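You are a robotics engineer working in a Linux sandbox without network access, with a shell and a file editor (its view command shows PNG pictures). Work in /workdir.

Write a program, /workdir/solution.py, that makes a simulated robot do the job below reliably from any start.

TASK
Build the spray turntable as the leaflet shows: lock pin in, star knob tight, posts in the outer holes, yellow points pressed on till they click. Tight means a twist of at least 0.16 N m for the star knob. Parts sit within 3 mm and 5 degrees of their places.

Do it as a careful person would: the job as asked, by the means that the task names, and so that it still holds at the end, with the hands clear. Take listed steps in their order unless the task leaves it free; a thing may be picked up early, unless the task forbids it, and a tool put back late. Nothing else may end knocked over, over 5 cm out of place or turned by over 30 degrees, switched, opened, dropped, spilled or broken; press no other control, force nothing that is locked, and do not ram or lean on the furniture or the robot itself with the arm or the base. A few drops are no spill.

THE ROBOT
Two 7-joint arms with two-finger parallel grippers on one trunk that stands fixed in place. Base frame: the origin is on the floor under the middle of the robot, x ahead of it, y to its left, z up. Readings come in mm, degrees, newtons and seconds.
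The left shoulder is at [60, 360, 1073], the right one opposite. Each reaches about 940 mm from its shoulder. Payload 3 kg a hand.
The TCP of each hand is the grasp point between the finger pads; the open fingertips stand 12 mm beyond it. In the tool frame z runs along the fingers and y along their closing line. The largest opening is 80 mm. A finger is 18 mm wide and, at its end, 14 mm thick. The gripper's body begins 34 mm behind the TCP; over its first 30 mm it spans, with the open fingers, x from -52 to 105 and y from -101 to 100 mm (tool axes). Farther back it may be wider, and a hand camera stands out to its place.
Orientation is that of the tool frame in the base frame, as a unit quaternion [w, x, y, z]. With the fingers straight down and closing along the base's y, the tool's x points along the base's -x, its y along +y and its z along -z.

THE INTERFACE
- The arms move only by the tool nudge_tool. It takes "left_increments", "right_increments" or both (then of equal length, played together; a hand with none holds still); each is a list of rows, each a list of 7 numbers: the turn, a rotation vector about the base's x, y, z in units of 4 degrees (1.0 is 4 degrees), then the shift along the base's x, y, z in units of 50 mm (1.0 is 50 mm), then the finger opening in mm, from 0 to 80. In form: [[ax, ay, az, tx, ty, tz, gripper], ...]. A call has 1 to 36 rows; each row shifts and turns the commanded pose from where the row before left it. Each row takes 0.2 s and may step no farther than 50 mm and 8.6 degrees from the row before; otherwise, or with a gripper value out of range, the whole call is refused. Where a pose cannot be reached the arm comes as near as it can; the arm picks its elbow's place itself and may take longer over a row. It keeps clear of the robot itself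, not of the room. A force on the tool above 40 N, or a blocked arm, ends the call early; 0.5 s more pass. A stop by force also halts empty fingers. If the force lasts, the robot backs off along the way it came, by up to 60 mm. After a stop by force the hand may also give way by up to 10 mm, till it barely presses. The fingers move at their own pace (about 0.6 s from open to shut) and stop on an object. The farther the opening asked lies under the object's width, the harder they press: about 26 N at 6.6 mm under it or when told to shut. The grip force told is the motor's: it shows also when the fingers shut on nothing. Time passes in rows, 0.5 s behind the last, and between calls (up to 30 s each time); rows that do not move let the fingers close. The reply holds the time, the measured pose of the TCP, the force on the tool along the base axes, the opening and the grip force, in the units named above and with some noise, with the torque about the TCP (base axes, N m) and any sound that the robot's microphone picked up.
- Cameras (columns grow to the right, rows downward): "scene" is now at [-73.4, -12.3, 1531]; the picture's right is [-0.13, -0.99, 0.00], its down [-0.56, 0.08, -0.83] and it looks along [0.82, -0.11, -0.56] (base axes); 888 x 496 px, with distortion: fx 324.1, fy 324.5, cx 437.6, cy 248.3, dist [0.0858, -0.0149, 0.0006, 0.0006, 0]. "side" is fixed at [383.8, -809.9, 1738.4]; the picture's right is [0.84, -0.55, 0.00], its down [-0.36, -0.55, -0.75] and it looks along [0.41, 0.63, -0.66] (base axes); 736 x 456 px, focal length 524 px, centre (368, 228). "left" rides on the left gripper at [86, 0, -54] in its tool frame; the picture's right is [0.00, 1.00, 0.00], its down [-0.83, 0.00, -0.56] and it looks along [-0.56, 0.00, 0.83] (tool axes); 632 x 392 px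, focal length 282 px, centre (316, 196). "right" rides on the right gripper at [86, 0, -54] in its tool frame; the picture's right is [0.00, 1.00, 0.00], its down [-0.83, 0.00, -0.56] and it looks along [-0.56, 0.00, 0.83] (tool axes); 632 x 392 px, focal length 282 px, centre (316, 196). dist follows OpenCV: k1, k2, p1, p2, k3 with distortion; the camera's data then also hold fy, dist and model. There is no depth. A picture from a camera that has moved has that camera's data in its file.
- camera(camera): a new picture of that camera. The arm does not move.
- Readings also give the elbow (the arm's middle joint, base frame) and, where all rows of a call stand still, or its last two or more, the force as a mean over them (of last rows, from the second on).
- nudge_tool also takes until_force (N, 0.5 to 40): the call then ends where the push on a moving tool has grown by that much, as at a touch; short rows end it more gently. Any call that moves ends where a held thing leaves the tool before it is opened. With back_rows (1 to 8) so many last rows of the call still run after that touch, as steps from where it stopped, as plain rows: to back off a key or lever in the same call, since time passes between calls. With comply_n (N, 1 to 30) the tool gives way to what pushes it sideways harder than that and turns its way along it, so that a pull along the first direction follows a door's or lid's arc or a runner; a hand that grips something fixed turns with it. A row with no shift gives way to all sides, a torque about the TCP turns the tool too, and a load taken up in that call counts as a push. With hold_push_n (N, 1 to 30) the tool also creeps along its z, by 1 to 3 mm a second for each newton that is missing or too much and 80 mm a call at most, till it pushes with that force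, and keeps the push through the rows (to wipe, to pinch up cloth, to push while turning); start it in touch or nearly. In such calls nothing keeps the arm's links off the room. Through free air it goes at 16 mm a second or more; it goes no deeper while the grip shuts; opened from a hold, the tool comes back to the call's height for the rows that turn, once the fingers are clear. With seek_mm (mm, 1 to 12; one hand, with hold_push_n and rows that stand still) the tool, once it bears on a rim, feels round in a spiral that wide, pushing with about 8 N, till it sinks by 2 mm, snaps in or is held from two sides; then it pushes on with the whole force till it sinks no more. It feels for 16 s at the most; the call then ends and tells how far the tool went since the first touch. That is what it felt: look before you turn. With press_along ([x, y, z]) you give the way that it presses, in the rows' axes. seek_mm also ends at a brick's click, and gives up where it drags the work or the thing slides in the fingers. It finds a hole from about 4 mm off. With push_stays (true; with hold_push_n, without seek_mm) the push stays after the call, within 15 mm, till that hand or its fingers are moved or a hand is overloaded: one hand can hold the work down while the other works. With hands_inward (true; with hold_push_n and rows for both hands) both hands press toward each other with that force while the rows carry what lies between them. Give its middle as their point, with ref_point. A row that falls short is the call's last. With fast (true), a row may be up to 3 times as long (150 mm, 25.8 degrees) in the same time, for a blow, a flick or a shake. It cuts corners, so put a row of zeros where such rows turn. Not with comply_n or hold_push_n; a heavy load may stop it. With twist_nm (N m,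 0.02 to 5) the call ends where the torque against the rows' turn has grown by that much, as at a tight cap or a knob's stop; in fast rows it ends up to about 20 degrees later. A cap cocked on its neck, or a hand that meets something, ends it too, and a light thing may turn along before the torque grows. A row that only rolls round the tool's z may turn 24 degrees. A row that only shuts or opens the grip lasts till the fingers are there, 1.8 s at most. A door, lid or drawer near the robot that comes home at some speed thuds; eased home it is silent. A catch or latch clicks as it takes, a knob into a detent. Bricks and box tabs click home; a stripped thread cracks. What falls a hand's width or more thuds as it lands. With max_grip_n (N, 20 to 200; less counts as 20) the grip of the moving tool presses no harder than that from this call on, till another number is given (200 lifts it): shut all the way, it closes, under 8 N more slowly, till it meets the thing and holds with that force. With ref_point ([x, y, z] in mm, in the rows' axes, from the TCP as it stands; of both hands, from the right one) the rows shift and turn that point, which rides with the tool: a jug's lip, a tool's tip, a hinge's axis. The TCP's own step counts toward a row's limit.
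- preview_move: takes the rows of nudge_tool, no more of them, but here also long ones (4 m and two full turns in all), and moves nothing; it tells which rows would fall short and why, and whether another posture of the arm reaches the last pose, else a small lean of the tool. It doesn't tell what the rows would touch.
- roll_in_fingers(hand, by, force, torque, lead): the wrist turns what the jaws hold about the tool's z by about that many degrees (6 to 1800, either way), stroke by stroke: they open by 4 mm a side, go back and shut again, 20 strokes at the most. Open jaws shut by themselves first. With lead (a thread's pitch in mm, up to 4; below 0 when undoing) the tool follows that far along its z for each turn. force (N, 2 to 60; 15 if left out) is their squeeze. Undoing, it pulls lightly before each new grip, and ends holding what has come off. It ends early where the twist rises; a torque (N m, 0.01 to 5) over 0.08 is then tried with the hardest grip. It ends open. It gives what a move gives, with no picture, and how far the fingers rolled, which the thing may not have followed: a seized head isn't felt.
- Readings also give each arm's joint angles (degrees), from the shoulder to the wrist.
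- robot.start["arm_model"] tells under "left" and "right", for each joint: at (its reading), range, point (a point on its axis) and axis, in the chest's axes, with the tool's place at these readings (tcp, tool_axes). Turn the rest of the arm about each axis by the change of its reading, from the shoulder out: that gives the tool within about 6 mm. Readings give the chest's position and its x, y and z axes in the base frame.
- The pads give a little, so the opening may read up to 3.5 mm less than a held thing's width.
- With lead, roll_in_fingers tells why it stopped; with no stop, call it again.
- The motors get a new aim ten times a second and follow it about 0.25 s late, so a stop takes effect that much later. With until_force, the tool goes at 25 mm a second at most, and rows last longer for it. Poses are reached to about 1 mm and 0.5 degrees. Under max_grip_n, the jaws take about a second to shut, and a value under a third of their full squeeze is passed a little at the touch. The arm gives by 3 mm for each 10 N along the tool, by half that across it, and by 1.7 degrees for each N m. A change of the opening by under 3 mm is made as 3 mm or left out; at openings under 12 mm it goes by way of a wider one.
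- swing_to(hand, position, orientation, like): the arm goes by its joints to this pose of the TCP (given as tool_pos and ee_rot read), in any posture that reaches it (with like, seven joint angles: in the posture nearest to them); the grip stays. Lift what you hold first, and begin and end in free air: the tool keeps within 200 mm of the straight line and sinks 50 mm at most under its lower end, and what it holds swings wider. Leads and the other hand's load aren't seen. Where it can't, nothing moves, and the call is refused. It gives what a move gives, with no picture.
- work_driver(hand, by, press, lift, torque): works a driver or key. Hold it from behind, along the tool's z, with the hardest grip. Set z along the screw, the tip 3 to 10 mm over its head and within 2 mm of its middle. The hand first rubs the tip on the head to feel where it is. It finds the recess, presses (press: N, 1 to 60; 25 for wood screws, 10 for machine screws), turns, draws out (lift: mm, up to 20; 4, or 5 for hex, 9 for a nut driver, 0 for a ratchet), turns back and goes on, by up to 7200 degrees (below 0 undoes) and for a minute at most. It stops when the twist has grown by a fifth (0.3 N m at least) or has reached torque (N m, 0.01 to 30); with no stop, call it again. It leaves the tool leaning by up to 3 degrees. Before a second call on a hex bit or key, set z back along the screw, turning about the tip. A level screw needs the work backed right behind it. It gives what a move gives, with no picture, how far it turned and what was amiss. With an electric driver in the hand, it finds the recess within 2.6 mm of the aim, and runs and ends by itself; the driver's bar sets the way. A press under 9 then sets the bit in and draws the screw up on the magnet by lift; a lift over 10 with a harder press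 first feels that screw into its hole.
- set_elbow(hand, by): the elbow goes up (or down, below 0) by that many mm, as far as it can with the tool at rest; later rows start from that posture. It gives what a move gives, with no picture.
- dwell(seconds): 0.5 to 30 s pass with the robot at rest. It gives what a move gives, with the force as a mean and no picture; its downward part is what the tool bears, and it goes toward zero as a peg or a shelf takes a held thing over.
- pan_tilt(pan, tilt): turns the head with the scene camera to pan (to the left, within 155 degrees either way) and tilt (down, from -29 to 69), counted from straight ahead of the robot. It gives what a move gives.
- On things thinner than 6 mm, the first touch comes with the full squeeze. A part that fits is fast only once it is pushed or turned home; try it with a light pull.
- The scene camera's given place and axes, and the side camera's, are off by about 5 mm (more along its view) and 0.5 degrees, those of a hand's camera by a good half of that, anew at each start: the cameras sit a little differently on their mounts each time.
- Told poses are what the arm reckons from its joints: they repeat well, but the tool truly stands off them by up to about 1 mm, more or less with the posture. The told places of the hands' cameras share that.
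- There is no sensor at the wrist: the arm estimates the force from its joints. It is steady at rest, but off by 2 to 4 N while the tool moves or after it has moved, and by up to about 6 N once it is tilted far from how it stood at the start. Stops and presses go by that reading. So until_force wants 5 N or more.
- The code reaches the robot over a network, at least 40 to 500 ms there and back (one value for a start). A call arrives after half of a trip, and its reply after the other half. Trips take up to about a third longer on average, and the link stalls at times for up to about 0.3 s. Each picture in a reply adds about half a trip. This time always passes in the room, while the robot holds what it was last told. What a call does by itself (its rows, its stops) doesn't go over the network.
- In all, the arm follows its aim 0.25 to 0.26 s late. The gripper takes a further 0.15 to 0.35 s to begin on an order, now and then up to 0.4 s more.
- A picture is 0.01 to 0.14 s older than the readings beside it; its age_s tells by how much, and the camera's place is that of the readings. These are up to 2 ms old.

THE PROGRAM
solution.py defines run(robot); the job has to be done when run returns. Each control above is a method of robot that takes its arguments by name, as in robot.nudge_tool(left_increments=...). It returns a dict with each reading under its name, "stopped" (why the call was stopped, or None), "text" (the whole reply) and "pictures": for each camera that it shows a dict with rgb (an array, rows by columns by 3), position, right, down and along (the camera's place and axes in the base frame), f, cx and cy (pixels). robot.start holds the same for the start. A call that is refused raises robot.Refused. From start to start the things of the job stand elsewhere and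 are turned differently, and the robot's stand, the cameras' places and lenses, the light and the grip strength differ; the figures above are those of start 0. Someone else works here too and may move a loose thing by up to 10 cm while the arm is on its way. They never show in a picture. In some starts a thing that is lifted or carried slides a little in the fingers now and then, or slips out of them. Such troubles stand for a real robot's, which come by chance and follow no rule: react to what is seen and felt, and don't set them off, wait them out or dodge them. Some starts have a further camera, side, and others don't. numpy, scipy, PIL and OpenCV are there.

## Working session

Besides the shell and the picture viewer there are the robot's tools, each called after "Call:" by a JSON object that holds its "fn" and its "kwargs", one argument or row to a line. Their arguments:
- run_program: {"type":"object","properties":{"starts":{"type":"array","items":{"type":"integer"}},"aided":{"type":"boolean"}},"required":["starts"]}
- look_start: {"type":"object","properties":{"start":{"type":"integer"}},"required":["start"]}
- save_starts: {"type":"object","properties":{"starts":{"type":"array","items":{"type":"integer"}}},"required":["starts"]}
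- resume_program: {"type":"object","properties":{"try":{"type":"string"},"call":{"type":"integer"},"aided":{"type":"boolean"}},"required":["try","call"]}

Start 0 reads:
time: 0.0
left_tool_pos: [583.9, 245.1, 1272.4]
left_ee_rot: [0.0, 0.0, 1.0, 0.0]
left_contact_force: [0.0, 0.0, 0.0]
left_wrist_torque: [0.0, 0.0, 0.0]
left_width: 80.1
left_gripper_force: 0.2
left_joint angles: [8.9, -3.1, 3.4, 92.6, 0.2, 90.5, 12.3]
left_elbow: [123.0, 344.9, 1393.0]
right_tool_pos: [455.9, -165.8, 1306.8]
right_ee_rot: [-0.001, -0.001, 1.0, 0.0]
right_contact_force: [0.0, 0.0, 0.0]
right_wrist_torque: [0.0, 0.0, 0.0]
right_width: 80.1
right_gripper_force: 0.0
right_joint angles: [15.0, -18.8, 8.7, 103.6, 2.8, 95.1, 23.4]
right_elbow: [33.0, -353.9, 1397.9]
chest position: [0.0, -0.0, 1073.0]
chest axes: [[1.0, 0.0, 0.0], [0.0, 1.0, 0.0], [0.0, 0.0, 1.0]]
head pan, tilt: [-7.7, 34.2]
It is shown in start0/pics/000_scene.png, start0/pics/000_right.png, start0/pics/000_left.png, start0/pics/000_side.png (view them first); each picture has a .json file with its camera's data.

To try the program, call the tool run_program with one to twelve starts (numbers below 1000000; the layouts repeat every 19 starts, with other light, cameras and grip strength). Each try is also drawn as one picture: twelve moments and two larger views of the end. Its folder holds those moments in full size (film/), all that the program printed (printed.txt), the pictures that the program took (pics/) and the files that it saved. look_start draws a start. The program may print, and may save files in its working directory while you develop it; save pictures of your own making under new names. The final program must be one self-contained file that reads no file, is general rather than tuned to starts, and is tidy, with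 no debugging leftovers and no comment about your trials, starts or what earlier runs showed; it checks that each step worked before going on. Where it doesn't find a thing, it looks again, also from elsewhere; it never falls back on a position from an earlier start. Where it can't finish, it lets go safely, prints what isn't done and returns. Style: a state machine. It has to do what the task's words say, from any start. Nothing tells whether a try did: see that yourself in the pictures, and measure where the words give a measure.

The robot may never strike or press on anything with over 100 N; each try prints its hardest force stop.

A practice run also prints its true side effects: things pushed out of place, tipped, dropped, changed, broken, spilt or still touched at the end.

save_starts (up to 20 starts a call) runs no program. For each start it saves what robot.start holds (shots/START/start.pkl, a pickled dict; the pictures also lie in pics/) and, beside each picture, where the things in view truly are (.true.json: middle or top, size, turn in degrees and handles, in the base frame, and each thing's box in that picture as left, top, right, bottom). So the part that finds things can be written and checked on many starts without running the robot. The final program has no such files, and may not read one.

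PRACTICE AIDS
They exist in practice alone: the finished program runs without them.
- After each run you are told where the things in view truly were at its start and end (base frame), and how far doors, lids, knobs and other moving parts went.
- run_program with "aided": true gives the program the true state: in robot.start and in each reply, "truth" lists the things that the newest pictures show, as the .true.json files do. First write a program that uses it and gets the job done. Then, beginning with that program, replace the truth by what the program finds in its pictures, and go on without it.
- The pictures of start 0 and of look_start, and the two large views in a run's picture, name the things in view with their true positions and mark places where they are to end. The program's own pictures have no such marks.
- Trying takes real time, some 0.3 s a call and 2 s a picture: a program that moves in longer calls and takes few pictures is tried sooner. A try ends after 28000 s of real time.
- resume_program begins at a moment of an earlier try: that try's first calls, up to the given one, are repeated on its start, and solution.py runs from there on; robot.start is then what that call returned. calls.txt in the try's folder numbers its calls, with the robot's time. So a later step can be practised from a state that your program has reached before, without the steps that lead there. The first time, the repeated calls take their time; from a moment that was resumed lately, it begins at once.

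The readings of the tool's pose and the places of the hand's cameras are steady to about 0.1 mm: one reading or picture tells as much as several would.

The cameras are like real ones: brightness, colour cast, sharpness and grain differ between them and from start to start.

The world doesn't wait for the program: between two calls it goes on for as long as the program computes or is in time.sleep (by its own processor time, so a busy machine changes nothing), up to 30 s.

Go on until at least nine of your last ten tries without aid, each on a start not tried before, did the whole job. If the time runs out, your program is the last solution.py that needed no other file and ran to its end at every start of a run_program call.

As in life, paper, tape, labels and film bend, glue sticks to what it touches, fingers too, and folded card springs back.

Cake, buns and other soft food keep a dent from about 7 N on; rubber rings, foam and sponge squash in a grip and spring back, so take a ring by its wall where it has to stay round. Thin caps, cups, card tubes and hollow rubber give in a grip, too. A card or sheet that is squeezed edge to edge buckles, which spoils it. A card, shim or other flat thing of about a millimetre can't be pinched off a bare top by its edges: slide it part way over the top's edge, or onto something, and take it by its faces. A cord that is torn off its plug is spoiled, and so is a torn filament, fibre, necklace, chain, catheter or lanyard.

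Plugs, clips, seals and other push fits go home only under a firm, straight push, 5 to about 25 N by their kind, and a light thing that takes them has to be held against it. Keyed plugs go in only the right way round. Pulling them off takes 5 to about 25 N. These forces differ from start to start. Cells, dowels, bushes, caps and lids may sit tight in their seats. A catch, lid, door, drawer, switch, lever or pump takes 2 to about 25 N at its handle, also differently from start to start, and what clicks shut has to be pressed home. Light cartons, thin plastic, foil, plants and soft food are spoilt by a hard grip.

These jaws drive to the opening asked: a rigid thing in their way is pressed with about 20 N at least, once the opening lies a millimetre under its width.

```bash
cd /workdir; ls -laR . | head -50; cat start0/pics/*.json; nproc; free -g; python3 -c "import cv2, numpy, scipy; print(cv2.__version__, numpy.__version__, scipy.__version__)"
```

```text
.:
total 16
drwxr-xr-x  4 agent agent 4096 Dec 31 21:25 .
drwxr-xr-x 22 root  root  4096 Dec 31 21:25 ..
drwxr-xr-x  2 agent agent 4096 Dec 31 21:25 pics
drwxr-xr-x  3 agent agent 4096 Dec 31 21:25 start0

./pics:
total 8
drwxr-xr-x 2 agent agent 4096 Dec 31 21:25 .
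drwxr-xr-x 4 agent agent 4096 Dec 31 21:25 ..

./start0:
total 12
drwxr-xr-x 3 agent agent 4096 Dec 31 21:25 .
drwxr-xr-x 4 agent agent 4096 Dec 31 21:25 ..
drwxr-xr-x 2 agent agent 4096 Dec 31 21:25 pics

./start0/pics:
total 1904
drwxr-xr-x 2 agent agent   4096 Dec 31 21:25 .
drwxr-xr-x 3 agent agent   4096 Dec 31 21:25 ..
-rw-r--r-- 1 agent agent    193 Jan  1  1970 000_left.json
-rw-r--r-- 1 agent agent 318858 Jan  1  1970 000_left.png
-rw-r--r-- 1 agent agent    195 Jan  1  1970 000_right.json
-rw-r--r-- 1 agent agent 416932 Jan  1  1970 000_right.png
-rw-r--r-- 1 agent agent    275 Jan  1  1970 000_scene.json
-rw-r--r-- 1 agent agent 608946 Jan  1  1970 000_scene.png
-rw-r--r-- 1 agent agent    197 Jan  1  1970 000_side.json
-rw-r--r-- 1 agent agent 576492 Jan  1  1970 000_side.png
{"position": [497.7, 244.8, 1326.9], "right": [-0.0023, 1.0, -0.0004], "down": [0.8263, 0.0021, 0.5631], "along": [0.5631, 0.001, -0.8263], "f": 282.3, "cx": 316.0, "cy": 196.0, "age_s": 0.102}{"position": [370.1, -165.7, 1361.7], "right": [-0.0045, 1.0, -0.0005], "down": [0.8275, 0.0039, 0.5614], "along": [0.5614, 0.0021, -0.8275], "f": 282.3, "cx": 316.0, "cy": 196.0, "age_s": 0.122}{"position": [-73.4, -12.3, 1531.0], "right": [-0.1345, -0.9909, 0.0], "down": [-0.5576, 0.0757, -0.8267], "along": [0.8192, -0.1112, -0.5627], "f": 324.1, "cx": 437.6, "cy": 248.3, "fy": 324.5, "dist": [0.0858, -0.0149, 0.0006, 0.0006, 0], "model": "radial", "age_s": 0.107}{"position": [383.8, -809.9, 1738.4], "right": [0.8352, -0.5499, 0.0], "down": [-0.3643, -0.5533, -0.7491], "along": [0.4119, 0.6256, -0.6625], "f": 524.3, "cx": 368.0, "cy": 228.0, "age_s": 0.108}2
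               total        used        free      shared  buff/cache   available
Mem:               3           0           3           0           0           3
Swap:              0           0           0
4.12.0 2.3.5 1.16.1
```

View /workdir/start0/pics/000_scene.png

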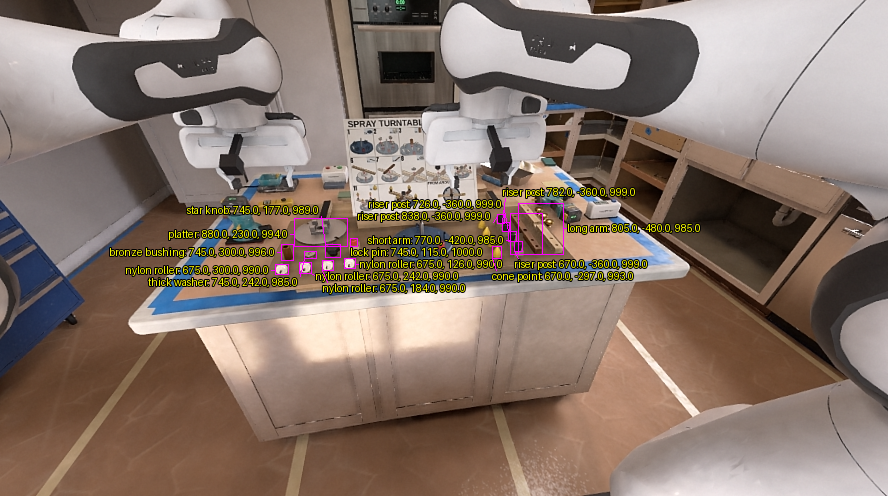

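View /workdir/start0/pics/000_right.png

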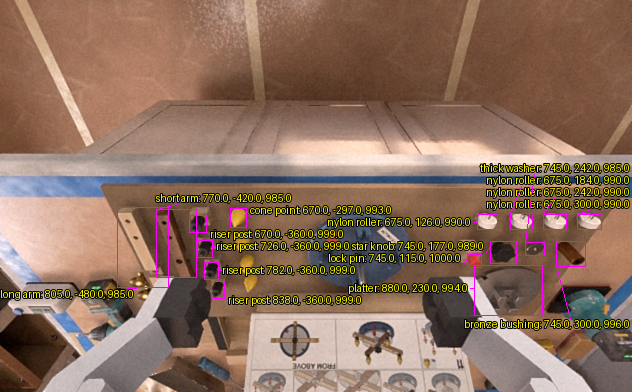

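View /workdir/start0/pics/000_left.png

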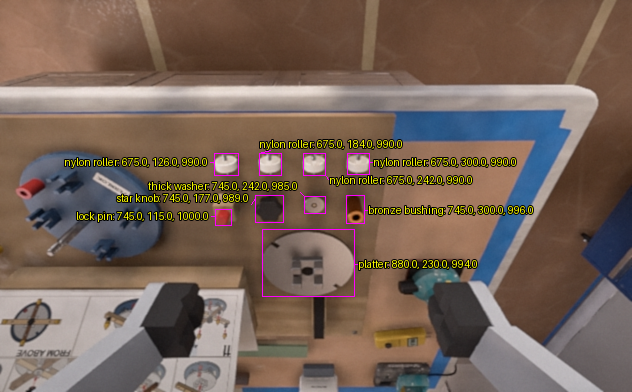

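View /workdir/start0/pics/000_side.png

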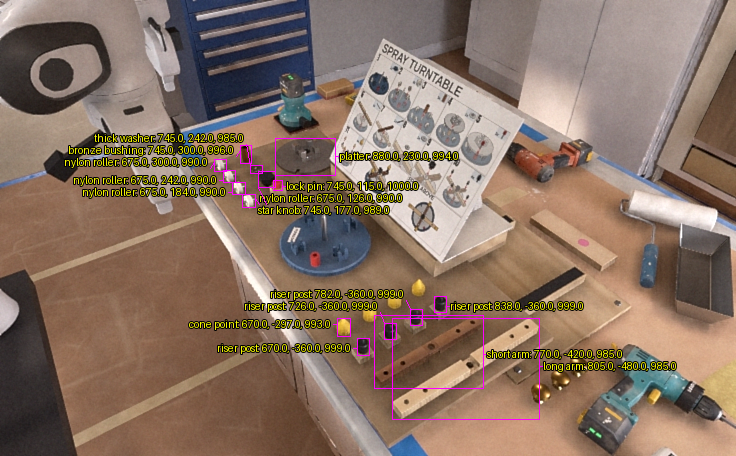

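Call:
{"fn": "save_starts", "kwargs": {
  "starts": [0,1,2,3,4,5,6,7,8,9,10,11,12,13,14,15,16,17,18]
}}

```text
shots/0: start.pkl, pics/000_scene.true.json, pics/000_right.true.json, pics/000_left.true.json, pics/000_side.true.json
shots/1: start.pkl, pics/000_scene.true.json, pics/000_right.true.json, pics/000_left.true.json, pics/000_side.true.json
shots/2: start.pkl, pics/000_scene.true.json, pics/000_right.true.json, pics/000_left.true.json, pics/000_side.true.json
shots/3: start.pkl, pics/000_scene.true.json, pics/000_right.true.json, pics/000_left.true.json, pics/000_side.true.json
shots/4: start.pkl, pics/000_scene.true.json, pics/000_right.true.json, pics/000_left.true.json, pics/000_side.true.json
shots/5: start.pkl, pics/000_scene.true.json, pics/000_right.true.json, pics/000_left.true.json, pics/000_side.true.json
shots/6: start.pkl, pics/000_scene.true.json, pics/000_right.true.json, pics/000_left.true.json, pics/000_side.true.json
shots/7: start.pkl, pics/000_scene.true.json, pics/000_right.true.json, pics/000_left.true.json, pics/000_side.true.json
shots/8: start.pkl, pics/000_scene.true.json, pics/000_right.true.json, pics/000_left.true.json, pics/000_side.true.json
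shots/9: start.pkl, pics/000_scene.true.json, pics/000_right.true.json, pics/000_left.true.json, pics/000_side.true.json
shots/10: start.pkl, pics/000_scene.true.json, pics/000_right.true.json, pics/000_left.true.json, pics/000_side.true.json
shots/11: start.pkl, pics/000_scene.true.json, pics/000_right.true.json, pics/000_left.true.json, pics/000_side.true.json
shots/12: start.pkl, pics/000_scene.true.json, pics/000_right.true.json, pics/000_left.true.json, pics/000_side.true.json
shots/13: start.pkl, pics/000_scene.true.json, pics/000_right.true.json, pics/000_left.true.json, pics/000_side.true.json
shots/14: start.pkl, pics/000_scene.true.json, pics/000_right.true.json, pics/000_left.true.json, pics/000_side.true.json
shots/15: start.pkl, pics/000_scene.true.json, pics/000_right.true.json, pics/000_left.true.json, pics/000_side.true.json
shots/16: start.pkl, pics/000_scene.true.json, pics/000_right.true.json, pics/000_left.true.json, pics/000_side.true.json
shots/17: start.pkl, pics/000_scene.true.json, pics/000_right.true.json, pics/000_left.true.json, pics/000_side.true.json
shots/18: start.pkl, pics/000_scene.true.json, pics/000_right.true.json, pics/000_left.true.json, pics/000_side.true.json
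```

```bash
cd /workdir; ls -la shots/0 shots/0/pics; python3 -c "
import json,pickle
for c in ['scene','right','left','side']:
    d=json.load(open(f'shots/0/pics/000_{c}.true.json'))
    print(c, type(d))
    if isinstance(d,dict):
        for k,v in d.items():
            if isinstance(v,list):
                for e in v: print('  ',e)
            else: print(k,v)
    else:
        for e in d: print('  ',e)
s=pickle.load(open('shots/0/start.pkl','rb'))
for k,v in s.items():
    if k!='pictures': print(k,v)
print({k:list(v.keys()) for k,v in s['pictures'].items()})
"
```

```text
shots/0:
total 3744
drwxr-xr-x  3 agent agent    4096 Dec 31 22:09 .
drwxr-xr-x 21 agent agent    4096 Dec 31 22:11 ..
drwxr-xr-x  2 agent agent    4096 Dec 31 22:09 pics
-rw-r--r--  1 agent agent 3819862 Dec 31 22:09 start.pkl

shots/0/pics:
total 1928
drwxr-xr-x 2 agent agent   4096 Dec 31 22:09 .
drwxr-xr-x 3 agent agent   4096 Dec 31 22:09 ..
-rw-r--r-- 1 agent agent    193 Jan  1  1970 000_left.json
-rw-r--r-- 1 agent agent 319120 Jan  1  1970 000_left.png
-rw-r--r-- 1 agent agent   2557 Jan  1  1970 000_left.true.json
-rw-r--r-- 1 agent agent    195 Jan  1  1970 000_right.json
-rw-r--r-- 1 agent agent 417025 Jan  1  1970 000_right.png
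-rw-r--r-- 1 agent agent   2760 Jan  1  1970 000_right.true.json
-rw-r--r-- 1 agent agent    275 Jan  1  1970 000_scene.json
-rw-r--r-- 1 agent agent 612142 Jan  1  1970 000_scene.png
-rw-r--r-- 1 agent agent   2760 Jan  1  1970 000_scene.true.json
-rw-r--r-- 1 agent agent    197 Jan  1  1970 000_side.json
-rw-r--r-- 1 agent agent 580244 Jan  1  1970 000_side.png
-rw-r--r-- 1 agent agent   2760 Jan  1  1970 000_side.true.json
scene <class 'dict'>
time_s 0.0
   {'name': 'nylon roller', 'centre': [675.0, 300.0, 990.0], 'size': [28.0, 28.0, 30.0], 'yaw': -89.0, 'tilt': 90, 'foot_top_z': [976.0, 1004.0], 'box': [275, 264, 288, 274]}
   {'name': 'nylon roller', 'centre': [675.0, 242.0, 990.0], 'size': [28.0, 28.0, 30.0], 'yaw': -89.0, 'tilt': 90, 'foot_top_z': [976.0, 1004.0], 'box': [299, 262, 311, 273]}
   {'name': 'nylon roller', 'centre': [675.0, 184.0, 990.0], 'size': [28.0, 28.0, 30.0], 'yaw': -89.0, 'tilt': 90, 'foot_top_z': [976.0, 1004.0], 'box': [322, 260, 333, 270]}
   {'name': 'nylon roller', 'centre': [675.0, 126.0, 990.0], 'size': [28.0, 28.0, 30.0], 'yaw': -89.0, 'tilt': 90, 'foot_top_z': [976.0, 1004.0], 'box': [344, 258, 355, 268]}
   {'name': 'bronze bushing', 'centre': [745.0, 300.0, 996.0], 'size': [22.0, 22.0, 40.0], 'yaw': -90.0, 'tilt': 0, 'foot_top_z': [976.0, 1016.0], 'box': [281, 244, 293, 260]}
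   {'name': 'platter', 'centre': [880.0, 230.0, 994.0], 'size': [156.0, 156.0, 36.0], 'yaw': -90.0, 'tilt': 0, 'foot_top_z': [976.0, 1012.0], 'box': [294, 218, 347, 246]}
   {'name': 'long arm', 'centre': [805.0, -480.0, 985.0], 'size': [300.0, 24.0, 18.0], 'yaw': 0.0, 'tilt': 0, 'foot_top_z': [976.0, 994.0], 'box': [518, 203, 563, 254]}
   {'name': 'short arm', 'centre': [770.0, -420.0, 985.0], 'size': [220.0, 20.0, 18.0], 'yaw': 0.0, 'tilt': 0, 'foot_top_z': [976.0, 994.0], 'box': [510, 213, 542, 254]}
   {'name': 'thick washer', 'centre': [745.0, 242.0, 985.0], 'size': [30.0, 30.0, 4.0], 'yaw': -90.0, 'tilt': 0, 'foot_top_z': [983.0, 987.0], 'box': [304, 251, 316, 258]}
   {'name': 'lock pin', 'centre': [745.0, 115.0, 1000.0], 'size': [18.0, 18.0, 46.0], 'yaw': -90.0, 'tilt': 0, 'foot_top_z': [977.0, 1023.0], 'box': [350, 238, 357, 246]}
   {'name': 'riser post', 'centre': [670.0, -360.0, 999.0], 'size': [20.0, 20.0, 44.0], 'yaw': -90.0, 'tilt': 0, 'foot_top_z': [977.0, 1021.0], 'box': [514, 241, 522, 251]}
   {'name': 'riser post', 'centre': [726.0, -360.0, 999.0], 'size': [20.0, 20.0, 44.0], 'yaw': -90.0, 'tilt': 0, 'foot_top_z': [977.0, 1021.0], 'box': [508, 231, 516, 241]}
   {'name': 'riser post', 'centre': [782.0, -360.0, 999.0], 'size': [20.0, 20.0, 44.0], 'yaw': -90.0, 'tilt': 0, 'foot_top_z': [977.0, 1021.0], 'box': [502, 222, 509, 231]}
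   {'name': 'riser post', 'centre': [838.0, -360.0, 999.0], 'size': [20.0, 20.0, 44.0], 'yaw': -90.0, 'tilt': 0, 'foot_top_z': [977.0, 1021.0], 'box': [497, 214, 504, 223]}
   {'name': 'star knob', 'centre': [745.0, 177.0, 989.0], 'size': [40.0, 35.0, 27.0], 'yaw': -90.0, 'tilt': 0, 'foot_top_z': [976.0, 1003.0], 'box': [325, 244, 340, 257]}
   {'name': 'cone point', 'centre': [670.0, -297.0, 993.0], 'size': [24.0, 24.0, 34.0], 'yaw': -90.0, 'tilt': 0, 'foot_top_z': [976.0, 1010.0], 'box': [492, 246, 501, 258]}
right <class 'dict'>
time_s 0.0
   {'name': 'nylon roller', 'centre': [675.0, 300.0, 990.0], 'size': [28.0, 28.0, 30.0], 'yaw': -89.0, 'tilt': 90, 'foot_top_z': [976.0, 1004.0], 'box': [577, 214, 601, 229]}
   {'name': 'nylon roller', 'centre': [675.0, 242.0, 990.0], 'size': [28.0, 28.0, 30.0], 'yaw': -89.0, 'tilt': 90, 'foot_top_z': [976.0, 1004.0], 'box': [543, 214, 566, 229]}
   {'name': 'nylon roller', 'centre': [675.0, 184.0, 990.0], 'size': [28.0, 28.0, 30.0], 'yaw': -89.0, 'tilt': 90, 'foot_top_z': [976.0, 1004.0], 'box': [510, 213, 532, 229]}
   {'name': 'nylon roller', 'centre': [675.0, 126.0, 990.0], 'size': [28.0, 28.0, 30.0], 'yaw': -89.0, 'tilt': 90, 'foot_top_z': [976.0, 1004.0], 'box': [477, 214, 497, 229]}
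   {'name': 'bronze bushing', 'centre': [745.0, 300.0, 996.0], 'size': [22.0, 22.0, 40.0], 'yaw': -90.0, 'tilt': 0, 'foot_top_z': [976.0, 1016.0], 'box': [556, 241, 585, 266]}
   {'name': 'platter', 'centre': [880.0, 230.0, 994.0], 'size': [156.0, 156.0, 36.0], 'yaw': -90.0, 'tilt': 0, 'foot_top_z': [976.0, 1012.0], 'box': [474, 265, 542, 315]}
   {'name': 'long arm', 'centre': [805.0, -480.0, 985.0], 'size': [300.0, 24.0, 18.0], 'yaw': 0.0, 'tilt': 0, 'foot_top_z': [976.0, 994.0], 'box': [117, 207, 168, 287]}
   {'name': 'short arm', 'centre': [770.0, -420.0, 985.0], 'size': [220.0, 20.0, 18.0], 'yaw': 0.0, 'tilt': 0, 'foot_top_z': [976.0, 994.0], 'box': [156, 209, 196, 277]}
   {'name': 'thick washer', 'centre': [745.0, 242.0, 985.0], 'size': [30.0, 30.0, 4.0], 'yaw': -90.0, 'tilt': 0, 'foot_top_z': [983.0, 987.0], 'box': [525, 242, 544, 255]}
   {'name': 'lock pin', 'centre': [745.0, 115.0, 1000.0], 'size': [18.0, 18.0, 46.0], 'yaw': -90.0, 'tilt': 0, 'foot_top_z': [977.0, 1023.0], 'box': [467, 254, 481, 267]}
   {'name': 'riser post', 'centre': [670.0, -360.0, 999.0], 'size': [20.0, 20.0, 44.0], 'yaw': -90.0, 'tilt': 0, 'foot_top_z': [977.0, 1021.0], 'box': [189, 215, 206, 232]}
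   {'name': 'riser post', 'centre': [726.0, -360.0, 999.0], 'size': [20.0, 20.0, 44.0], 'yaw': -90.0, 'tilt': 0, 'foot_top_z': [977.0, 1021.0], 'box': [197, 240, 212, 257]}
   {'name': 'riser post', 'centre': [782.0, -360.0, 999.0], 'size': [20.0, 20.0, 44.0], 'yaw': -90.0, 'tilt': 0, 'foot_top_z': [977.0, 1021.0], 'box': [204, 262, 218, 279]}
   {'name': 'riser post', 'centre': [838.0, -360.0, 999.0], 'size': [20.0, 20.0, 44.0], 'yaw': -90.0, 'tilt': 0, 'foot_top_z': [977.0, 1021.0], 'box': [211, 281, 224, 298]}
   {'name': 'star knob', 'centre': [745.0, 177.0, 989.0], 'size': [40.0, 35.0, 27.0], 'yaw': -90.0, 'tilt': 0, 'foot_top_z': [976.0, 1003.0], 'box': [490, 241, 516, 263]}
   {'name': 'cone point', 'centre': [670.0, -297.0, 993.0], 'size': [24.0, 24.0, 34.0], 'yaw': -90.0, 'tilt': 0, 'foot_top_z': [976.0, 1010.0], 'box': [230, 208, 246, 227]}
left <class 'dict'>
time_s 0.0
   {'name': 'nylon roller', 'centre': [675.0, 300.0, 990.0], 'size': [28.0, 28.0, 30.0], 'yaw': -89.0, 'tilt': 90, 'foot_top_z': [976.0, 1004.0], 'box': [347, 153, 369, 174]}
   {'name': 'nylon roller', 'centre': [675.0, 242.0, 990.0], 'size': [28.0, 28.0, 30.0], 'yaw': -89.0, 'tilt': 90, 'foot_top_z': [976.0, 1004.0], 'box': [303, 153, 325, 175]}
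   {'name': 'nylon roller', 'centre': [675.0, 184.0, 990.0], 'size': [28.0, 28.0, 30.0], 'yaw': -89.0, 'tilt': 90, 'foot_top_z': [976.0, 1004.0], 'box': [259, 153, 281, 175]}
   {'name': 'nylon roller', 'centre': [675.0, 126.0, 990.0], 'size': [28.0, 28.0, 30.0], 'yaw': -89.0, 'tilt': 90, 'foot_top_z': [976.0, 1004.0], 'box': [214, 153, 238, 175]}
   {'name': 'bronze bushing', 'centre': [745.0, 300.0, 996.0], 'size': [22.0, 22.0, 40.0], 'yaw': -90.0, 'tilt': 0, 'foot_top_z': [976.0, 1016.0], 'box': [346, 195, 364, 223]}
   {'name': 'platter', 'centre': [880.0, 230.0, 994.0], 'size': [156.0, 156.0, 36.0], 'yaw': -90.0, 'tilt': 0, 'foot_top_z': [976.0, 1012.0], 'box': [262, 229, 354, 296]}
   {'name': 'long arm', 'centre': [805.0, -480.0, 985.0], 'size': [300.0, 24.0, 18.0], 'yaw': 0.0, 'tilt': 0, 'foot_top_z': [976.0, 994.0]}
   {'name': 'short arm', 'centre': [770.0, -420.0, 985.0], 'size': [220.0, 20.0, 18.0], 'yaw': 0.0, 'tilt': 0, 'foot_top_z': [976.0, 994.0]}
   {'name': 'thick washer', 'centre': [745.0, 242.0, 985.0], 'size': [30.0, 30.0, 4.0], 'yaw': -90.0, 'tilt': 0, 'foot_top_z': [983.0, 987.0], 'box': [304, 196, 325, 213]}
   {'name': 'lock pin', 'centre': [745.0, 115.0, 1000.0], 'size': [18.0, 18.0, 46.0], 'yaw': -90.0, 'tilt': 0, 'foot_top_z': [977.0, 1023.0], 'box': [215, 209, 231, 225]}
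   {'name': 'riser post', 'centre': [670.0, -360.0, 999.0], 'size': [20.0, 20.0, 44.0], 'yaw': -90.0, 'tilt': 0, 'foot_top_z': [977.0, 1021.0]}
   {'name': 'riser post', 'centre': [726.0, -360.0, 999.0], 'size': [20.0, 20.0, 44.0], 'yaw': -90.0, 'tilt': 0, 'foot_top_z': [977.0, 1021.0]}
   {'name': 'riser post', 'centre': [782.0, -360.0, 999.0], 'size': [20.0, 20.0, 44.0], 'yaw': -90.0, 'tilt': 0, 'foot_top_z': [977.0, 1021.0]}
   {'name': 'riser post', 'centre': [838.0, -360.0, 999.0], 'size': [20.0, 20.0, 44.0], 'yaw': -90.0, 'tilt': 0, 'foot_top_z': [977.0, 1021.0]}
   {'name': 'star knob', 'centre': [745.0, 177.0, 989.0], 'size': [40.0, 35.0, 27.0], 'yaw': -90.0, 'tilt': 0, 'foot_top_z': [976.0, 1003.0], 'box': [255, 195, 283, 222]}
   {'name': 'cone point', 'centre': [670.0, -297.0, 993.0], 'size': [24.0, 24.0, 34.0], 'yaw': -90.0, 'tilt': 0, 'foot_top_z': [976.0, 1010.0]}
side <class 'dict'>
time_s 0.0
   {'name': 'nylon roller', 'centre': [675.0, 300.0, 990.0], 'size': [28.0, 28.0, 30.0], 'yaw': -89.0, 'tilt': 90, 'foot_top_z': [976.0, 1004.0], 'box': [214, 159, 226, 171]}
   {'name': 'nylon roller', 'centre': [675.0, 242.0, 990.0], 'size': [28.0, 28.0, 30.0], 'yaw': -89.0, 'tilt': 90, 'foot_top_z': [976.0, 1004.0], 'box': [223, 170, 235, 182]}
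   {'name': 'nylon roller', 'centre': [675.0, 184.0, 990.0], 'size': [28.0, 28.0, 30.0], 'yaw': -89.0, 'tilt': 90, 'foot_top_z': [976.0, 1004.0], 'box': [232, 182, 245, 194]}
   {'name': 'nylon roller', 'centre': [675.0, 126.0, 990.0], 'size': [28.0, 28.0, 30.0], 'yaw': -89.0, 'tilt': 90, 'foot_top_z': [976.0, 1004.0], 'box': [242, 194, 255, 207]}
   {'name': 'bronze bushing', 'centre': [745.0, 300.0, 996.0], 'size': [22.0, 22.0, 40.0], 'yaw': -90.0, 'tilt': 0, 'foot_top_z': [976.0, 1016.0], 'box': [240, 145, 251, 163]}
   {'name': 'platter', 'centre': [880.0, 230.0, 994.0], 'size': [156.0, 156.0, 36.0], 'yaw': -90.0, 'tilt': 0, 'foot_top_z': [976.0, 1012.0], 'box': [275, 138, 335, 175]}
   {'name': 'long arm', 'centre': [805.0, -480.0, 985.0], 'size': [300.0, 24.0, 18.0], 'yaw': 0.0, 'tilt': 0, 'foot_top_z': [976.0, 994.0], 'box': [392, 318, 539, 419]}
   {'name': 'short arm', 'centre': [770.0, -420.0, 985.0], 'size': [220.0, 20.0, 18.0], 'yaw': 0.0, 'tilt': 0, 'foot_top_z': [976.0, 994.0], 'box': [374, 315, 483, 388]}
   {'name': 'thick washer', 'centre': [745.0, 242.0, 985.0], 'size': [30.0, 30.0, 4.0], 'yaw': -90.0, 'tilt': 0, 'foot_top_z': [983.0, 987.0], 'box': [250, 165, 262, 173]}
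   {'name': 'lock pin', 'centre': [745.0, 115.0, 1000.0], 'size': [18.0, 18.0, 46.0], 'yaw': -90.0, 'tilt': 0, 'foot_top_z': [977.0, 1023.0], 'box': [273, 180, 282, 190]}
   {'name': 'riser post', 'centre': [670.0, -360.0, 999.0], 'size': [20.0, 20.0, 44.0], 'yaw': -90.0, 'tilt': 0, 'foot_top_z': [977.0, 1021.0], 'box': [357, 338, 369, 355]}
   {'name': 'riser post', 'centre': [726.0, -360.0, 999.0], 'size': [20.0, 20.0, 44.0], 'yaw': -90.0, 'tilt': 0, 'foot_top_z': [977.0, 1021.0], 'box': [384, 323, 396, 339]}
   {'name': 'riser post', 'centre': [782.0, -360.0, 999.0], 'size': [20.0, 20.0, 44.0], 'yaw': -90.0, 'tilt': 0, 'foot_top_z': [977.0, 1021.0], 'box': [410, 309, 422, 325]}
   {'name': 'riser post', 'centre': [838.0, -360.0, 999.0], 'size': [20.0, 20.0, 44.0], 'yaw': -90.0, 'tilt': 0, 'foot_top_z': [977.0, 1021.0], 'box': [434, 296, 446, 312]}
   {'name': 'star knob', 'centre': [745.0, 177.0, 989.0], 'size': [40.0, 35.0, 27.0], 'yaw': -90.0, 'tilt': 0, 'foot_top_z': [976.0, 1003.0], 'box': [258, 171, 275, 187]}
   {'name': 'cone point', 'centre': [670.0, -297.0, 993.0], 'size': [24.0, 24.0, 34.0], 'yaw': -90.0, 'tilt': 0, 'foot_top_z': [976.0, 1010.0], 'box': [337, 318, 350, 336]}
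stopped None
text time: 0.0
left_tool_pos: [583.9, 245.1, 1272.4]
left_ee_rot: [0.0, 0.0, 1.0, 0.0]
left_contact_force: [0.0, 0.0, 0.0]
left_wrist_torque: [0.0, 0.0, 0.0]
left_width: 80.1
left_gripper_force: 0.2
left_joint angles: [8.9, -3.1, 3.4, 92.6, 0.2, 90.5, 12.3]
left_elbow: [123.0, 344.9, 1393.0]
right_tool_pos: [455.9, -165.8, 1306.8]
right_ee_rot: [-0.001, -0.001, 1.0, 0.0]
right_contact_force: [0.0, 0.0, 0.0]
right_wrist_torque: [0.0, 0.0, 0.0]
right_width: 80.1
right_gripper_force: 0.0
right_joint angles: [15.0, -18.8, 8.7, 103.6, 2.8, 95.1, 23.4]
right_elbow: [33.0, -353.9, 1397.9]
chest position: [0.0, -0.0, 1073.0]
chest axes: [[1.0, 0.0, 0.0], [0.0, 1.0, 0.0], [0.0, 0.0, 1.0]]
head pan, tilt: [-7.7, 34.2]
time 0.0
left_tool_pos [583.9, 245.1, 1272.4]
left_ee_rot [0.0, 0.0, 1.0, 0.0]
left_contact_force [0.0, 0.0, 0.0]
left_wrist_torque [0.0, 0.0, 0.0]
left_width 80.1
left_gripper_force 0.2
left_joint angles [8.9, -3.1, 3.4, 92.6, 0.2, 90.5, 12.3]
left_elbow [123.0, 344.9, 1393.0]
right_tool_pos [455.9, -165.8, 1306.8]
right_ee_rot [-0.001, -0.001, 1.0, 0.0]
right_contact_force [0.0, 0.0, 0.0]
right_wrist_torque [0.0, 0.0, 0.0]
right_width 80.1
right_gripper_force 0.0
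right_joint angles [15.0, -18.8, 8.7, 103.6, 2.8, 95.1, 23.4]
right_elbow [33.0, -353.9, 1397.9]
chest position [0.0, -0.0, 1073.0]
chest axes [[1.0, 0.0, 0.0], [0.0, 1.0, 0.0], [0.0, 0.0, 1.0]]
head pan, tilt [-7.7, 34.2]
arm_model {'left': {'at': [8.87, -3.14, 3.37, 92.57, 0.18, 90.54, 12.25], 'range': [[-164.0, 164.0], [-99.0, 99.0], [-164.0, 164.0], [6.0, 174.0], [-164.0, 164.0], [-33.0, 179.0], [-209.0, 119.0]], 'point': [[60.0, 360.0, 0.0], [60.0, 360.0, 0.0], [42.9, 362.7, 315.5], [123.4, 345.2, 320.0], [497.8, 263.7, 406.3], [497.8, 263.7, 406.3], [583.9, 245.1, 299.4]], 'axis': [[0.0, 0.0, -1.0], [0.1542, 0.988, 0.0], [0.0541, -0.0084, -0.9985], [0.2119, 0.9773, 0.0032], [-0.9772, 0.212, -0.0099], [0.212, 0.9773, 0.0], [-0.0005, 0.0001, 1.0]], 'slides': [False, False, False, False, False, False, False], 'tcp': [583.9, 245.0, 199.4], 'tool_axes': [[-1.0, -0.0003, -0.0005], [-0.0003, 1.0, -0.0001], [0.0005, -0.0001, -1.0]]}, 'right': {'at': [15.04, -18.82, 8.69, 103.62, 2.84, 95.07, 23.38], 'range': [[-164.0, 164.0], [-99.0, 99.0], [-164.0, 164.0], [6.0, 174.0], [-164.0, 164.0], [-33.0, 179.0], [-209.0, 119.0]], 'point': [[60.0, -360.0, 0.0], [60.0, -360.0, 0.0], [-38.5, -386.5, 299.1], [32.8, -354.4, 325.4], [375.4, -200.9, 440.9], [375.4, -200.9, 440.9], [456.0, -165.8, 333.8]], 'axis': [[0.0, 0.0, 1.0], [-0.2594, 0.9658, 0.0], [-0.3116, -0.0837, 0.9465], [-0.3946, 0.9176, -0.0488], [0.9135, 0.3975, 0.0871], [-0.399, 0.9169, 0.0006], [-0.0014, 0.0001, -1.0]], 'slides': [False, False, False, False, False, False, False], 'tcp': [455.8, -165.8, 233.8], 'tool_axes': [[-1.0, -0.0024, 0.0014], [-0.0024, 1.0, 0.0001], [-0.0014, 0.0001, -1.0]]}}
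{'scene': ['position', 'right', 'down', 'along', 'f', 'cx', 'cy', 'fy', 'dist', 'model', 'age_s', 'rgb'], 'right': ['position', 'right', 'down', 'along', 'f', 'cx', 'cy', 'age_s', 'rgb'], 'left': ['position', 'right', 'down', 'along', 'f', 'cx', 'cy', 'age_s', 'rgb'], 'side': ['position', 'right', 'down', 'along', 'f', 'cx', 'cy', 'age_s', 'rgb']}
```

```bash
cd /workdir; python3 -c "
import json,pickle
for i in range(19):
    s=pickle.load(open(f'shots/{i}/start.pkl','rb'))
    print(i, list(s['pictures']), s['left_tool_pos'], s['right_tool_pos'], s['chest position'], s['head pan, tilt'], s['left_ee_rot'], s['right_ee_rot'])
    d=json.load(open(f'shots/{i}/pics/000_scene.true.json'))
    k=[k for k in d if isinstance(d[k],list)][0]
    print('    ', '; '.join(f\"{e['name'].split()[-1] if 'arm' not in e['name'] else e['name']} {e['centre'][0]:.0f},{e['centre'][1]:.0f},{e['centre'][2]:.0f} y{e['yaw']:.0f}\" for e in d[k]))
"
python3 -c "
import pickle,cv2,numpy as np
ims=[]
for i in range(19):
    s=pickle.load(open(f'shots/{i}/start.pkl','rb'))
    im=s['pictures']['scene']['rgb'][:,:,::-1].copy()
    im=cv2.resize(im,(888,496))[60:380,150:750].copy()
    cv2.putText(im,str(i),(5,25),0,1,(0,255,255),2)
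    ims.append(im)
ims.append(ims[0]*0)
cv2.imwrite('pics/m1.png',np.vstack([np.hstack(ims[i:i+3]) for i in range(0,9,3)]))
cv2.imwrite('pics/m2.png',np.vstack([np.hstack(ims[i:i+3]) for i in range(9,18,3)]))
"
```

```text
0 ['scene', 'right', 'left', 'side'] [583.9, 245.1, 1272.4] [455.9, -165.8, 1306.8] [0.0, -0.0, 1073.0] [-7.7, 34.2] [0.0, 0.0, 1.0, 0.0] [-0.001, -0.001, 1.0, 0.0]
     roller 675,300,990 y-89; roller 675,242,990 y-89; roller 675,184,990 y-89; roller 675,126,990 y-89; bushing 745,300,996 y-90; platter 880,230,994 y-90; long arm 805,-480,985 y0; short arm 770,-420,985 y0; washer 745,242,985 y-90; pin 745,115,1000 y-90; post 670,-360,999 y-90; post 726,-360,999 y-90; post 782,-360,999 y-90; post 838,-360,999 y-90; knob 745,177,989 y-90; point 670,-297,993 y-90
1 ['scene', 'right', 'left', 'side'] [482.5, 263.9, 1262.8] [493.6, -154.7, 1354.4] [-0.1, -0.1, 1073.1] [-5.9, 39.8] [0.0, 0.001, 1.0, 0.001] [0.0, 0.0, 1.0, 0.0]
     roller 525,350,990 y-89; roller 525,292,990 y-89; roller 525,234,990 y-89; roller 525,176,990 y-89; bushing 595,350,996 y-90; platter 730,280,994 y-90; long arm 655,-430,985 y0; short arm 620,-370,985 y0; washer 595,292,985 y-90; pin 595,165,1000 y-90; post 520,-310,999 y-90; post 576,-310,999 y-90; post 632,-310,999 y-90; post 688,-310,999 y-90; knob 595,227,989 y-90; point 520,-247,993 y-90
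2 ['scene', 'right', 'left', 'side'] [403.7, -73.4, 1293.5] [349.9, -426.5, 1351.3] [0.0, -0.1, 1073.0] [-48.9, 39.4] [0.0, 0.0, 1.0, 0.0] [0.0, 0.0, 1.0, 0.0]
     roller 513,-230,990 y-134; roller 472,-271,990 y-134; roller 431,-312,990 y-134; roller 390,-353,990 y-134; bushing 562,-279,996 y-135; platter 608,-424,994 y-135; long arm 53,-873,985 y-45; short arm 71,-806,985 y-45; washer 521,-320,985 y-135; pin 431,-410,1000 y-135; post 42,-693,999 y-135; post 82,-733,999 y-135; post 122,-772,999 y-135; post 161,-812,999 y-135; knob 475,-366,989 y-135; point 87,-648,993 y-135
3 ['scene', 'right', 'left', 'side'] [505.2, 323.3, 1329.5] [582.6, -79.9, 1256.5] [-0.1, 0.3, 1073.0] [-0.4, 38.1] [0.0, 0.0, 1.0, 0.001] [0.0, -0.002, 1.0, 0.0]
     roller 525,400,990 y-89; roller 525,342,990 y-89; roller 525,284,990 y-89; roller 525,226,990 y-89; bushing 595,400,996 y-90; platter 730,330,994 y-90; long arm 655,-380,985 y0; short arm 620,-320,985 y0; washer 595,342,985 y-90; pin 595,215,1000 y-90; post 520,-260,999 y-90; post 576,-260,999 y-90; post 632,-260,999 y-90; post 688,-260,999 y-90; knob 595,277,989 y-90; point 520,-197,993 y-90
4 ['scene', 'right', 'left', 'side'] [490.9, 239.0, 1264.5] [476.7, -90.6, 1337.4] [-0.0, -0.0, 1073.1] [-1.7, 36.4] [0.0, 0.0, 1.0, 0.0] [0.0, 0.0, 1.0, 0.0]
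     roller 525,350,990 y-89; roller 525,292,990 y-89; roller 525,234,990 y-89; roller 525,176,990 y-89; bushing 595,350,996 y-90; platter 730,280,994 y-90; long arm 655,-430,985 y0; short arm 620,-370,985 y0; washer 595,292,985 y-90; pin 595,165,1000 y-90; post 520,-310,999 y-90; post 576,-310,999 y-90; post 632,-310,999 y-90; post 688,-310,999 y-90; knob 595,227,989 y-90; point 520,-247,993 y-90
5 ['scene', 'right', 'left', 'side'] [480.5, 226.9, 1271.7] [526.5, -224.0, 1319.7] [0.1, -0.1, 1072.9] [-5.1, 31.6] [0.001, 0.001, 1.0, 0.001] [0.0, 0.0, 1.0, 0.0]
     roller 675,300,990 y-89; roller 675,242,990 y-89; roller 675,184,990 y-89; roller 675,126,990 y-89; bushing 745,300,996 y-90; platter 880,230,994 y-90; long arm 805,-480,985 y0; short arm 770,-420,985 y0; washer 745,242,985 y-90; pin 745,115,1000 y-90; post 670,-360,999 y-90; post 726,-360,999 y-90; post 782,-360,999 y-90; post 838,-360,999 y-90; knob 745,177,989 y-90; point 670,-297,993 y-90
6 ['scene', 'right', 'left', 'side'] [453.6, 170.9, 1302.0] [468.3, -214.6, 1359.7] [-0.0, 0.1, 1072.9] [-5.0, 34.0] [0.0, 0.001, 1.0, 0.0] [0.0, 0.0, 1.0, 0.0]
     roller 625,300,990 y-89; roller 625,242,990 y-89; roller 625,184,990 y-89; roller 625,126,990 y-89; bushing 695,300,996 y-90; platter 830,230,994 y-90; long arm 755,-480,985 y0; short arm 720,-420,985 y0; washer 695,242,985 y-90; pin 695,115,1000 y-90; post 620,-360,999 y-90; post 676,-360,999 y-90; post 732,-360,999 y-90; post 788,-360,999 y-90; knob 695,177,989 y-90; point 620,-297,993 y-90
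7 ['scene', 'right', 'left', 'side'] [536.0, 191.3, 1357.5] [542.4, -169.7, 1275.9] [0.1, -0.2, 1073.0] [-4.1, 34.7] [0.0, 0.0, 1.0, 0.0] [0.0, 0.0, 1.0, -0.001]
     roller 575,300,990 y-89; roller 575,242,990 y-89; roller 575,184,990 y-89; roller 575,126,990 y-89; bushing 645,300,996 y-90; platter 780,230,994 y-90; long arm 705,-480,985 y0; short arm 670,-420,985 y0; washer 645,242,985 y-90; pin 645,115,1000 y-90; post 570,-360,999 y-90; post 626,-360,999 y-90; post 682,-360,999 y-90; post 738,-360,999 y-90; knob 645,177,989 y-90; point 570,-297,993 y-90
8 ['scene', 'right', 'left', 'side'] [446.0, 190.4, 1339.3] [577.9, -293.9, 1255.8] [0.0, -0.1, 1073.1] [2.6, 22.0] [-0.001, 0.0, 1.0, 0.0] [0.0, -0.001, 1.0, 0.0]
     roller 675,300,990 y-89; roller 675,242,990 y-89; roller 675,184,990 y-89; roller 675,126,990 y-89; bushing 745,300,996 y-90; platter 880,230,994 y-90; long arm 805,-480,985 y0; short arm 770,-420,985 y0; washer 745,242,985 y-90; pin 745,115,1000 y-90; post 670,-360,999 y-90; post 726,-360,999 y-90; post 782,-360,999 y-90; post 838,-360,999 y-90; knob 745,177,989 y-90; point 670,-297,993 y-90
9 ['scene', 'right', 'left', 'side'] [622.5, 318.5, 1302.0] [562.0, -224.9, 1292.4] [0.1, -0.0, 1073.0] [-4.9, 36.8] [0.0, 0.0, 1.0, 0.0] [0.0, 0.0, 1.0, 0.0]
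     roller 525,300,990 y-89; roller 525,242,990 y-89; roller 525,184,990 y-89; roller 525,126,990 y-89; bushing 595,300,996 y-90; platter 730,230,994 y-90; long arm 655,-480,985 y0; short arm 620,-420,985 y0; washer 595,242,985 y-90; pin 595,115,1000 y-90; post 520,-360,999 y-90; post 576,-360,999 y-90; post 632,-360,999 y-90; post 688,-360,999 y-90; knob 595,177,989 y-90; point 520,-297,993 y-90
10 ['scene', 'right', 'left', 'side'] [556.8, 163.2, 1279.3] [494.2, -268.6, 1343.6] [-0.1, -0.1, 1072.9] [-8.5, 37.3] [0.0, 0.0, 1.0, 0.0] [0.0, 0.0, 1.0, 0.0]
     roller 525,250,990 y-89; roller 525,192,990 y-89; roller 525,134,990 y-89; roller 525,76,990 y-89; bushing 595,250,996 y-90; platter 730,180,994 y-90; long arm 655,-530,985 y0; short arm 620,-470,985 y0; washer 595,192,985 y-90; pin 595,65,1000 y-90; post 520,-410,999 y-90; post 576,-410,999 y-90; post 632,-410,999 y-90; post 688,-410,999 y-90; knob 595,127,989 y-90; point 520,-347,993 y-90
11 ['scene', 'right', 'left', 'side'] [520.7, 235.6, 1331.5] [482.0, -182.7, 1333.6] [-0.1, 0.0, 1073.1] [-0.6, 33.2] [0.0, 0.0, 1.0, 0.0] [0.002, 0.0, 1.0, 0.0]
     roller 675,350,990 y-89; roller 675,292,990 y-89; roller 675,234,990 y-89; roller 675,176,990 y-89; bushing 745,350,996 y-90; platter 880,280,994 y-90; long arm 805,-430,985 y0; short arm 770,-370,985 y0; washer 745,292,985 y-90; pin 745,165,1000 y-90; post 670,-310,999 y-90; post 726,-310,999 y-90; post 782,-310,999 y-90; post 838,-310,999 y-90; knob 745,227,989 y-90; point 670,-247,993 y-90
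12 ['scene', 'right', 'left', 'side'] [536.9, 346.8, 1361.4] [483.4, -197.2, 1266.7] [0.0, -0.1, 1072.9] [-2.7, 33.0] [-0.001, 0.001, 1.0, 0.0] [0.0, 0.0, 1.0, 0.0]
     roller 625,350,990 y-89; roller 625,292,990 y-89; roller 625,234,990 y-89; roller 625,176,990 y-89; bushing 695,350,996 y-90; platter 830,280,994 y-90; long arm 755,-430,985 y0; short arm 720,-370,985 y0; washer 695,292,985 y-90; pin 695,165,1000 y-90; post 620,-310,999 y-90; post 676,-310,999 y-90; post 732,-310,999 y-90; post 788,-310,999 y-90; knob 695,227,989 y-90; point 620,-247,993 y-90
13 ['scene', 'right', 'left', 'side'] [492.1, 215.9, 1349.8] [575.0, -130.7, 1285.5] [0.1, 0.0, 1073.1] [-3.6, 33.5] [0.0, 0.0, 1.0, 0.0] [0.0, 0.0, 1.0, 0.0]
     roller 675,350,990 y-89; roller 675,292,990 y-89; roller 675,234,990 y-89; roller 675,176,990 y-89; bushing 745,350,996 y-90; platter 880,280,994 y-90; long arm 805,-430,985 y0; short arm 770,-370,985 y0; washer 745,292,985 y-90; pin 745,165,1000 y-90; post 670,-310,999 y-90; post 726,-310,999 y-90; post 782,-310,999 y-90; post 838,-310,999 y-90; knob 745,227,989 y-90; point 670,-247,993 y-90
14 ['scene', 'right', 'left', 'side'] [611.8, 289.7, 1261.6] [535.7, -320.9, 1364.5] [0.0, 0.1, 1073.0] [-9.6, 38.3] [0.0, 0.0, 1.0, 0.0] [0.0, 0.0, 1.0, 0.0]
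     roller 525,250,990 y-89; roller 525,192,990 y-89; roller 525,134,990 y-89; roller 525,76,990 y-89; bushing 595,250,996 y-90; platter 730,180,994 y-90; long arm 655,-530,985 y0; short arm 620,-470,985 y0; washer 595,192,985 y-90; pin 595,65,1000 y-90; post 520,-410,999 y-90; post 576,-410,999 y-90; post 632,-410,999 y-90; post 688,-410,999 y-90; knob 595,127,989 y-90; point 520,-347,993 y-90
15 ['scene', 'right', 'left', 'side'] [456.1, 164.3, 1317.3] [454.5, -169.7, 1335.2] [0.0, -0.0, 1073.0] [-5.6, 33.5] [0.0, 0.0, 1.0, 0.0] [0.0, 0.0, 1.0, 0.0]
     roller 625,300,990 y-89; roller 625,242,990 y-89; roller 625,184,990 y-89; roller 625,126,990 y-89; bushing 695,300,996 y-90; platter 830,230,994 y-90; long arm 755,-480,985 y0; short arm 720,-420,985 y0; washer 695,242,985 y-90; pin 695,115,1000 y-90; post 620,-360,999 y-90; post 676,-360,999 y-90; post 732,-360,999 y-90; post 788,-360,999 y-90; knob 695,177,989 y-90; point 620,-297,993 y-90
16 ['scene', 'right', 'left', 'side'] [515.1, 355.8, 1307.4] [481.0, -64.0, 1325.6] [0.0, 0.0, 1073.0] [-0.3, 36.1] [0.0, 0.0, 1.0, 0.0] [0.0, 0.0, 1.0, 0.0]
     roller 575,400,990 y-89; roller 575,342,990 y-89; roller 575,284,990 y-89; roller 575,226,990 y-89; bushing 645,400,996 y-90; platter 780,330,994 y-90; long arm 705,-380,985 y0; short arm 670,-320,985 y0; washer 645,342,985 y-90; pin 645,215,1000 y-90; post 570,-260,999 y-90; post 626,-260,999 y-90; post 682,-260,999 y-90; post 738,-260,999 y-90; knob 645,277,989 y-90; point 570,-197,993 y-90
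17 ['scene', 'right', 'left', 'side'] [445.5, 192.1, 1340.7] [533.1, -172.0, 1292.8] [-0.1, -0.1, 1073.1] [-7.5, 36.9] [0.001, 0.0, 1.0, 0.0] [0.0, 0.0, 1.0, 0.0]
     roller 575,300,990 y-89; roller 575,242,990 y-89; roller 575,184,990 y-89; roller 575,126,990 y-89; bushing 645,300,996 y-90; platter 780,230,994 y-90; long arm 705,-480,985 y0; short arm 670,-420,985 y0; washer 645,242,985 y-90; pin 645,115,1000 y-90; post 570,-360,999 y-90; post 626,-360,999 y-90; post 682,-360,999 y-90; post 738,-360,999 y-90; knob 645,177,989 y-90; point 570,-297,993 y-90
18 ['scene', 'right', 'left', 'side'] [605.2, 340.5, 1260.2] [461.7, -149.4, 1353.9] [0.0, -0.1, 1072.9] [-5.1, 33.7] [0.0, 0.0, 1.0, 0.0] [0.0, 0.0, 1.0, 0.0]
     roller 625,300,990 y-89; roller 625,242,990 y-89; roller 625,184,990 y-89; roller 625,126,990 y-89; bushing 695,300,996 y-90; platter 830,230,994 y-90; long arm 755,-480,985 y0; short arm 720,-420,985 y0; washer 695,242,985 y-90; pin 695,115,1000 y-90; post 620,-360,999 y-90; post 676,-360,999 y-90; post 732,-360,999 y-90; post 788,-360,999 y-90; knob 695,177,989 y-90; point 620,-297,993 y-90
```

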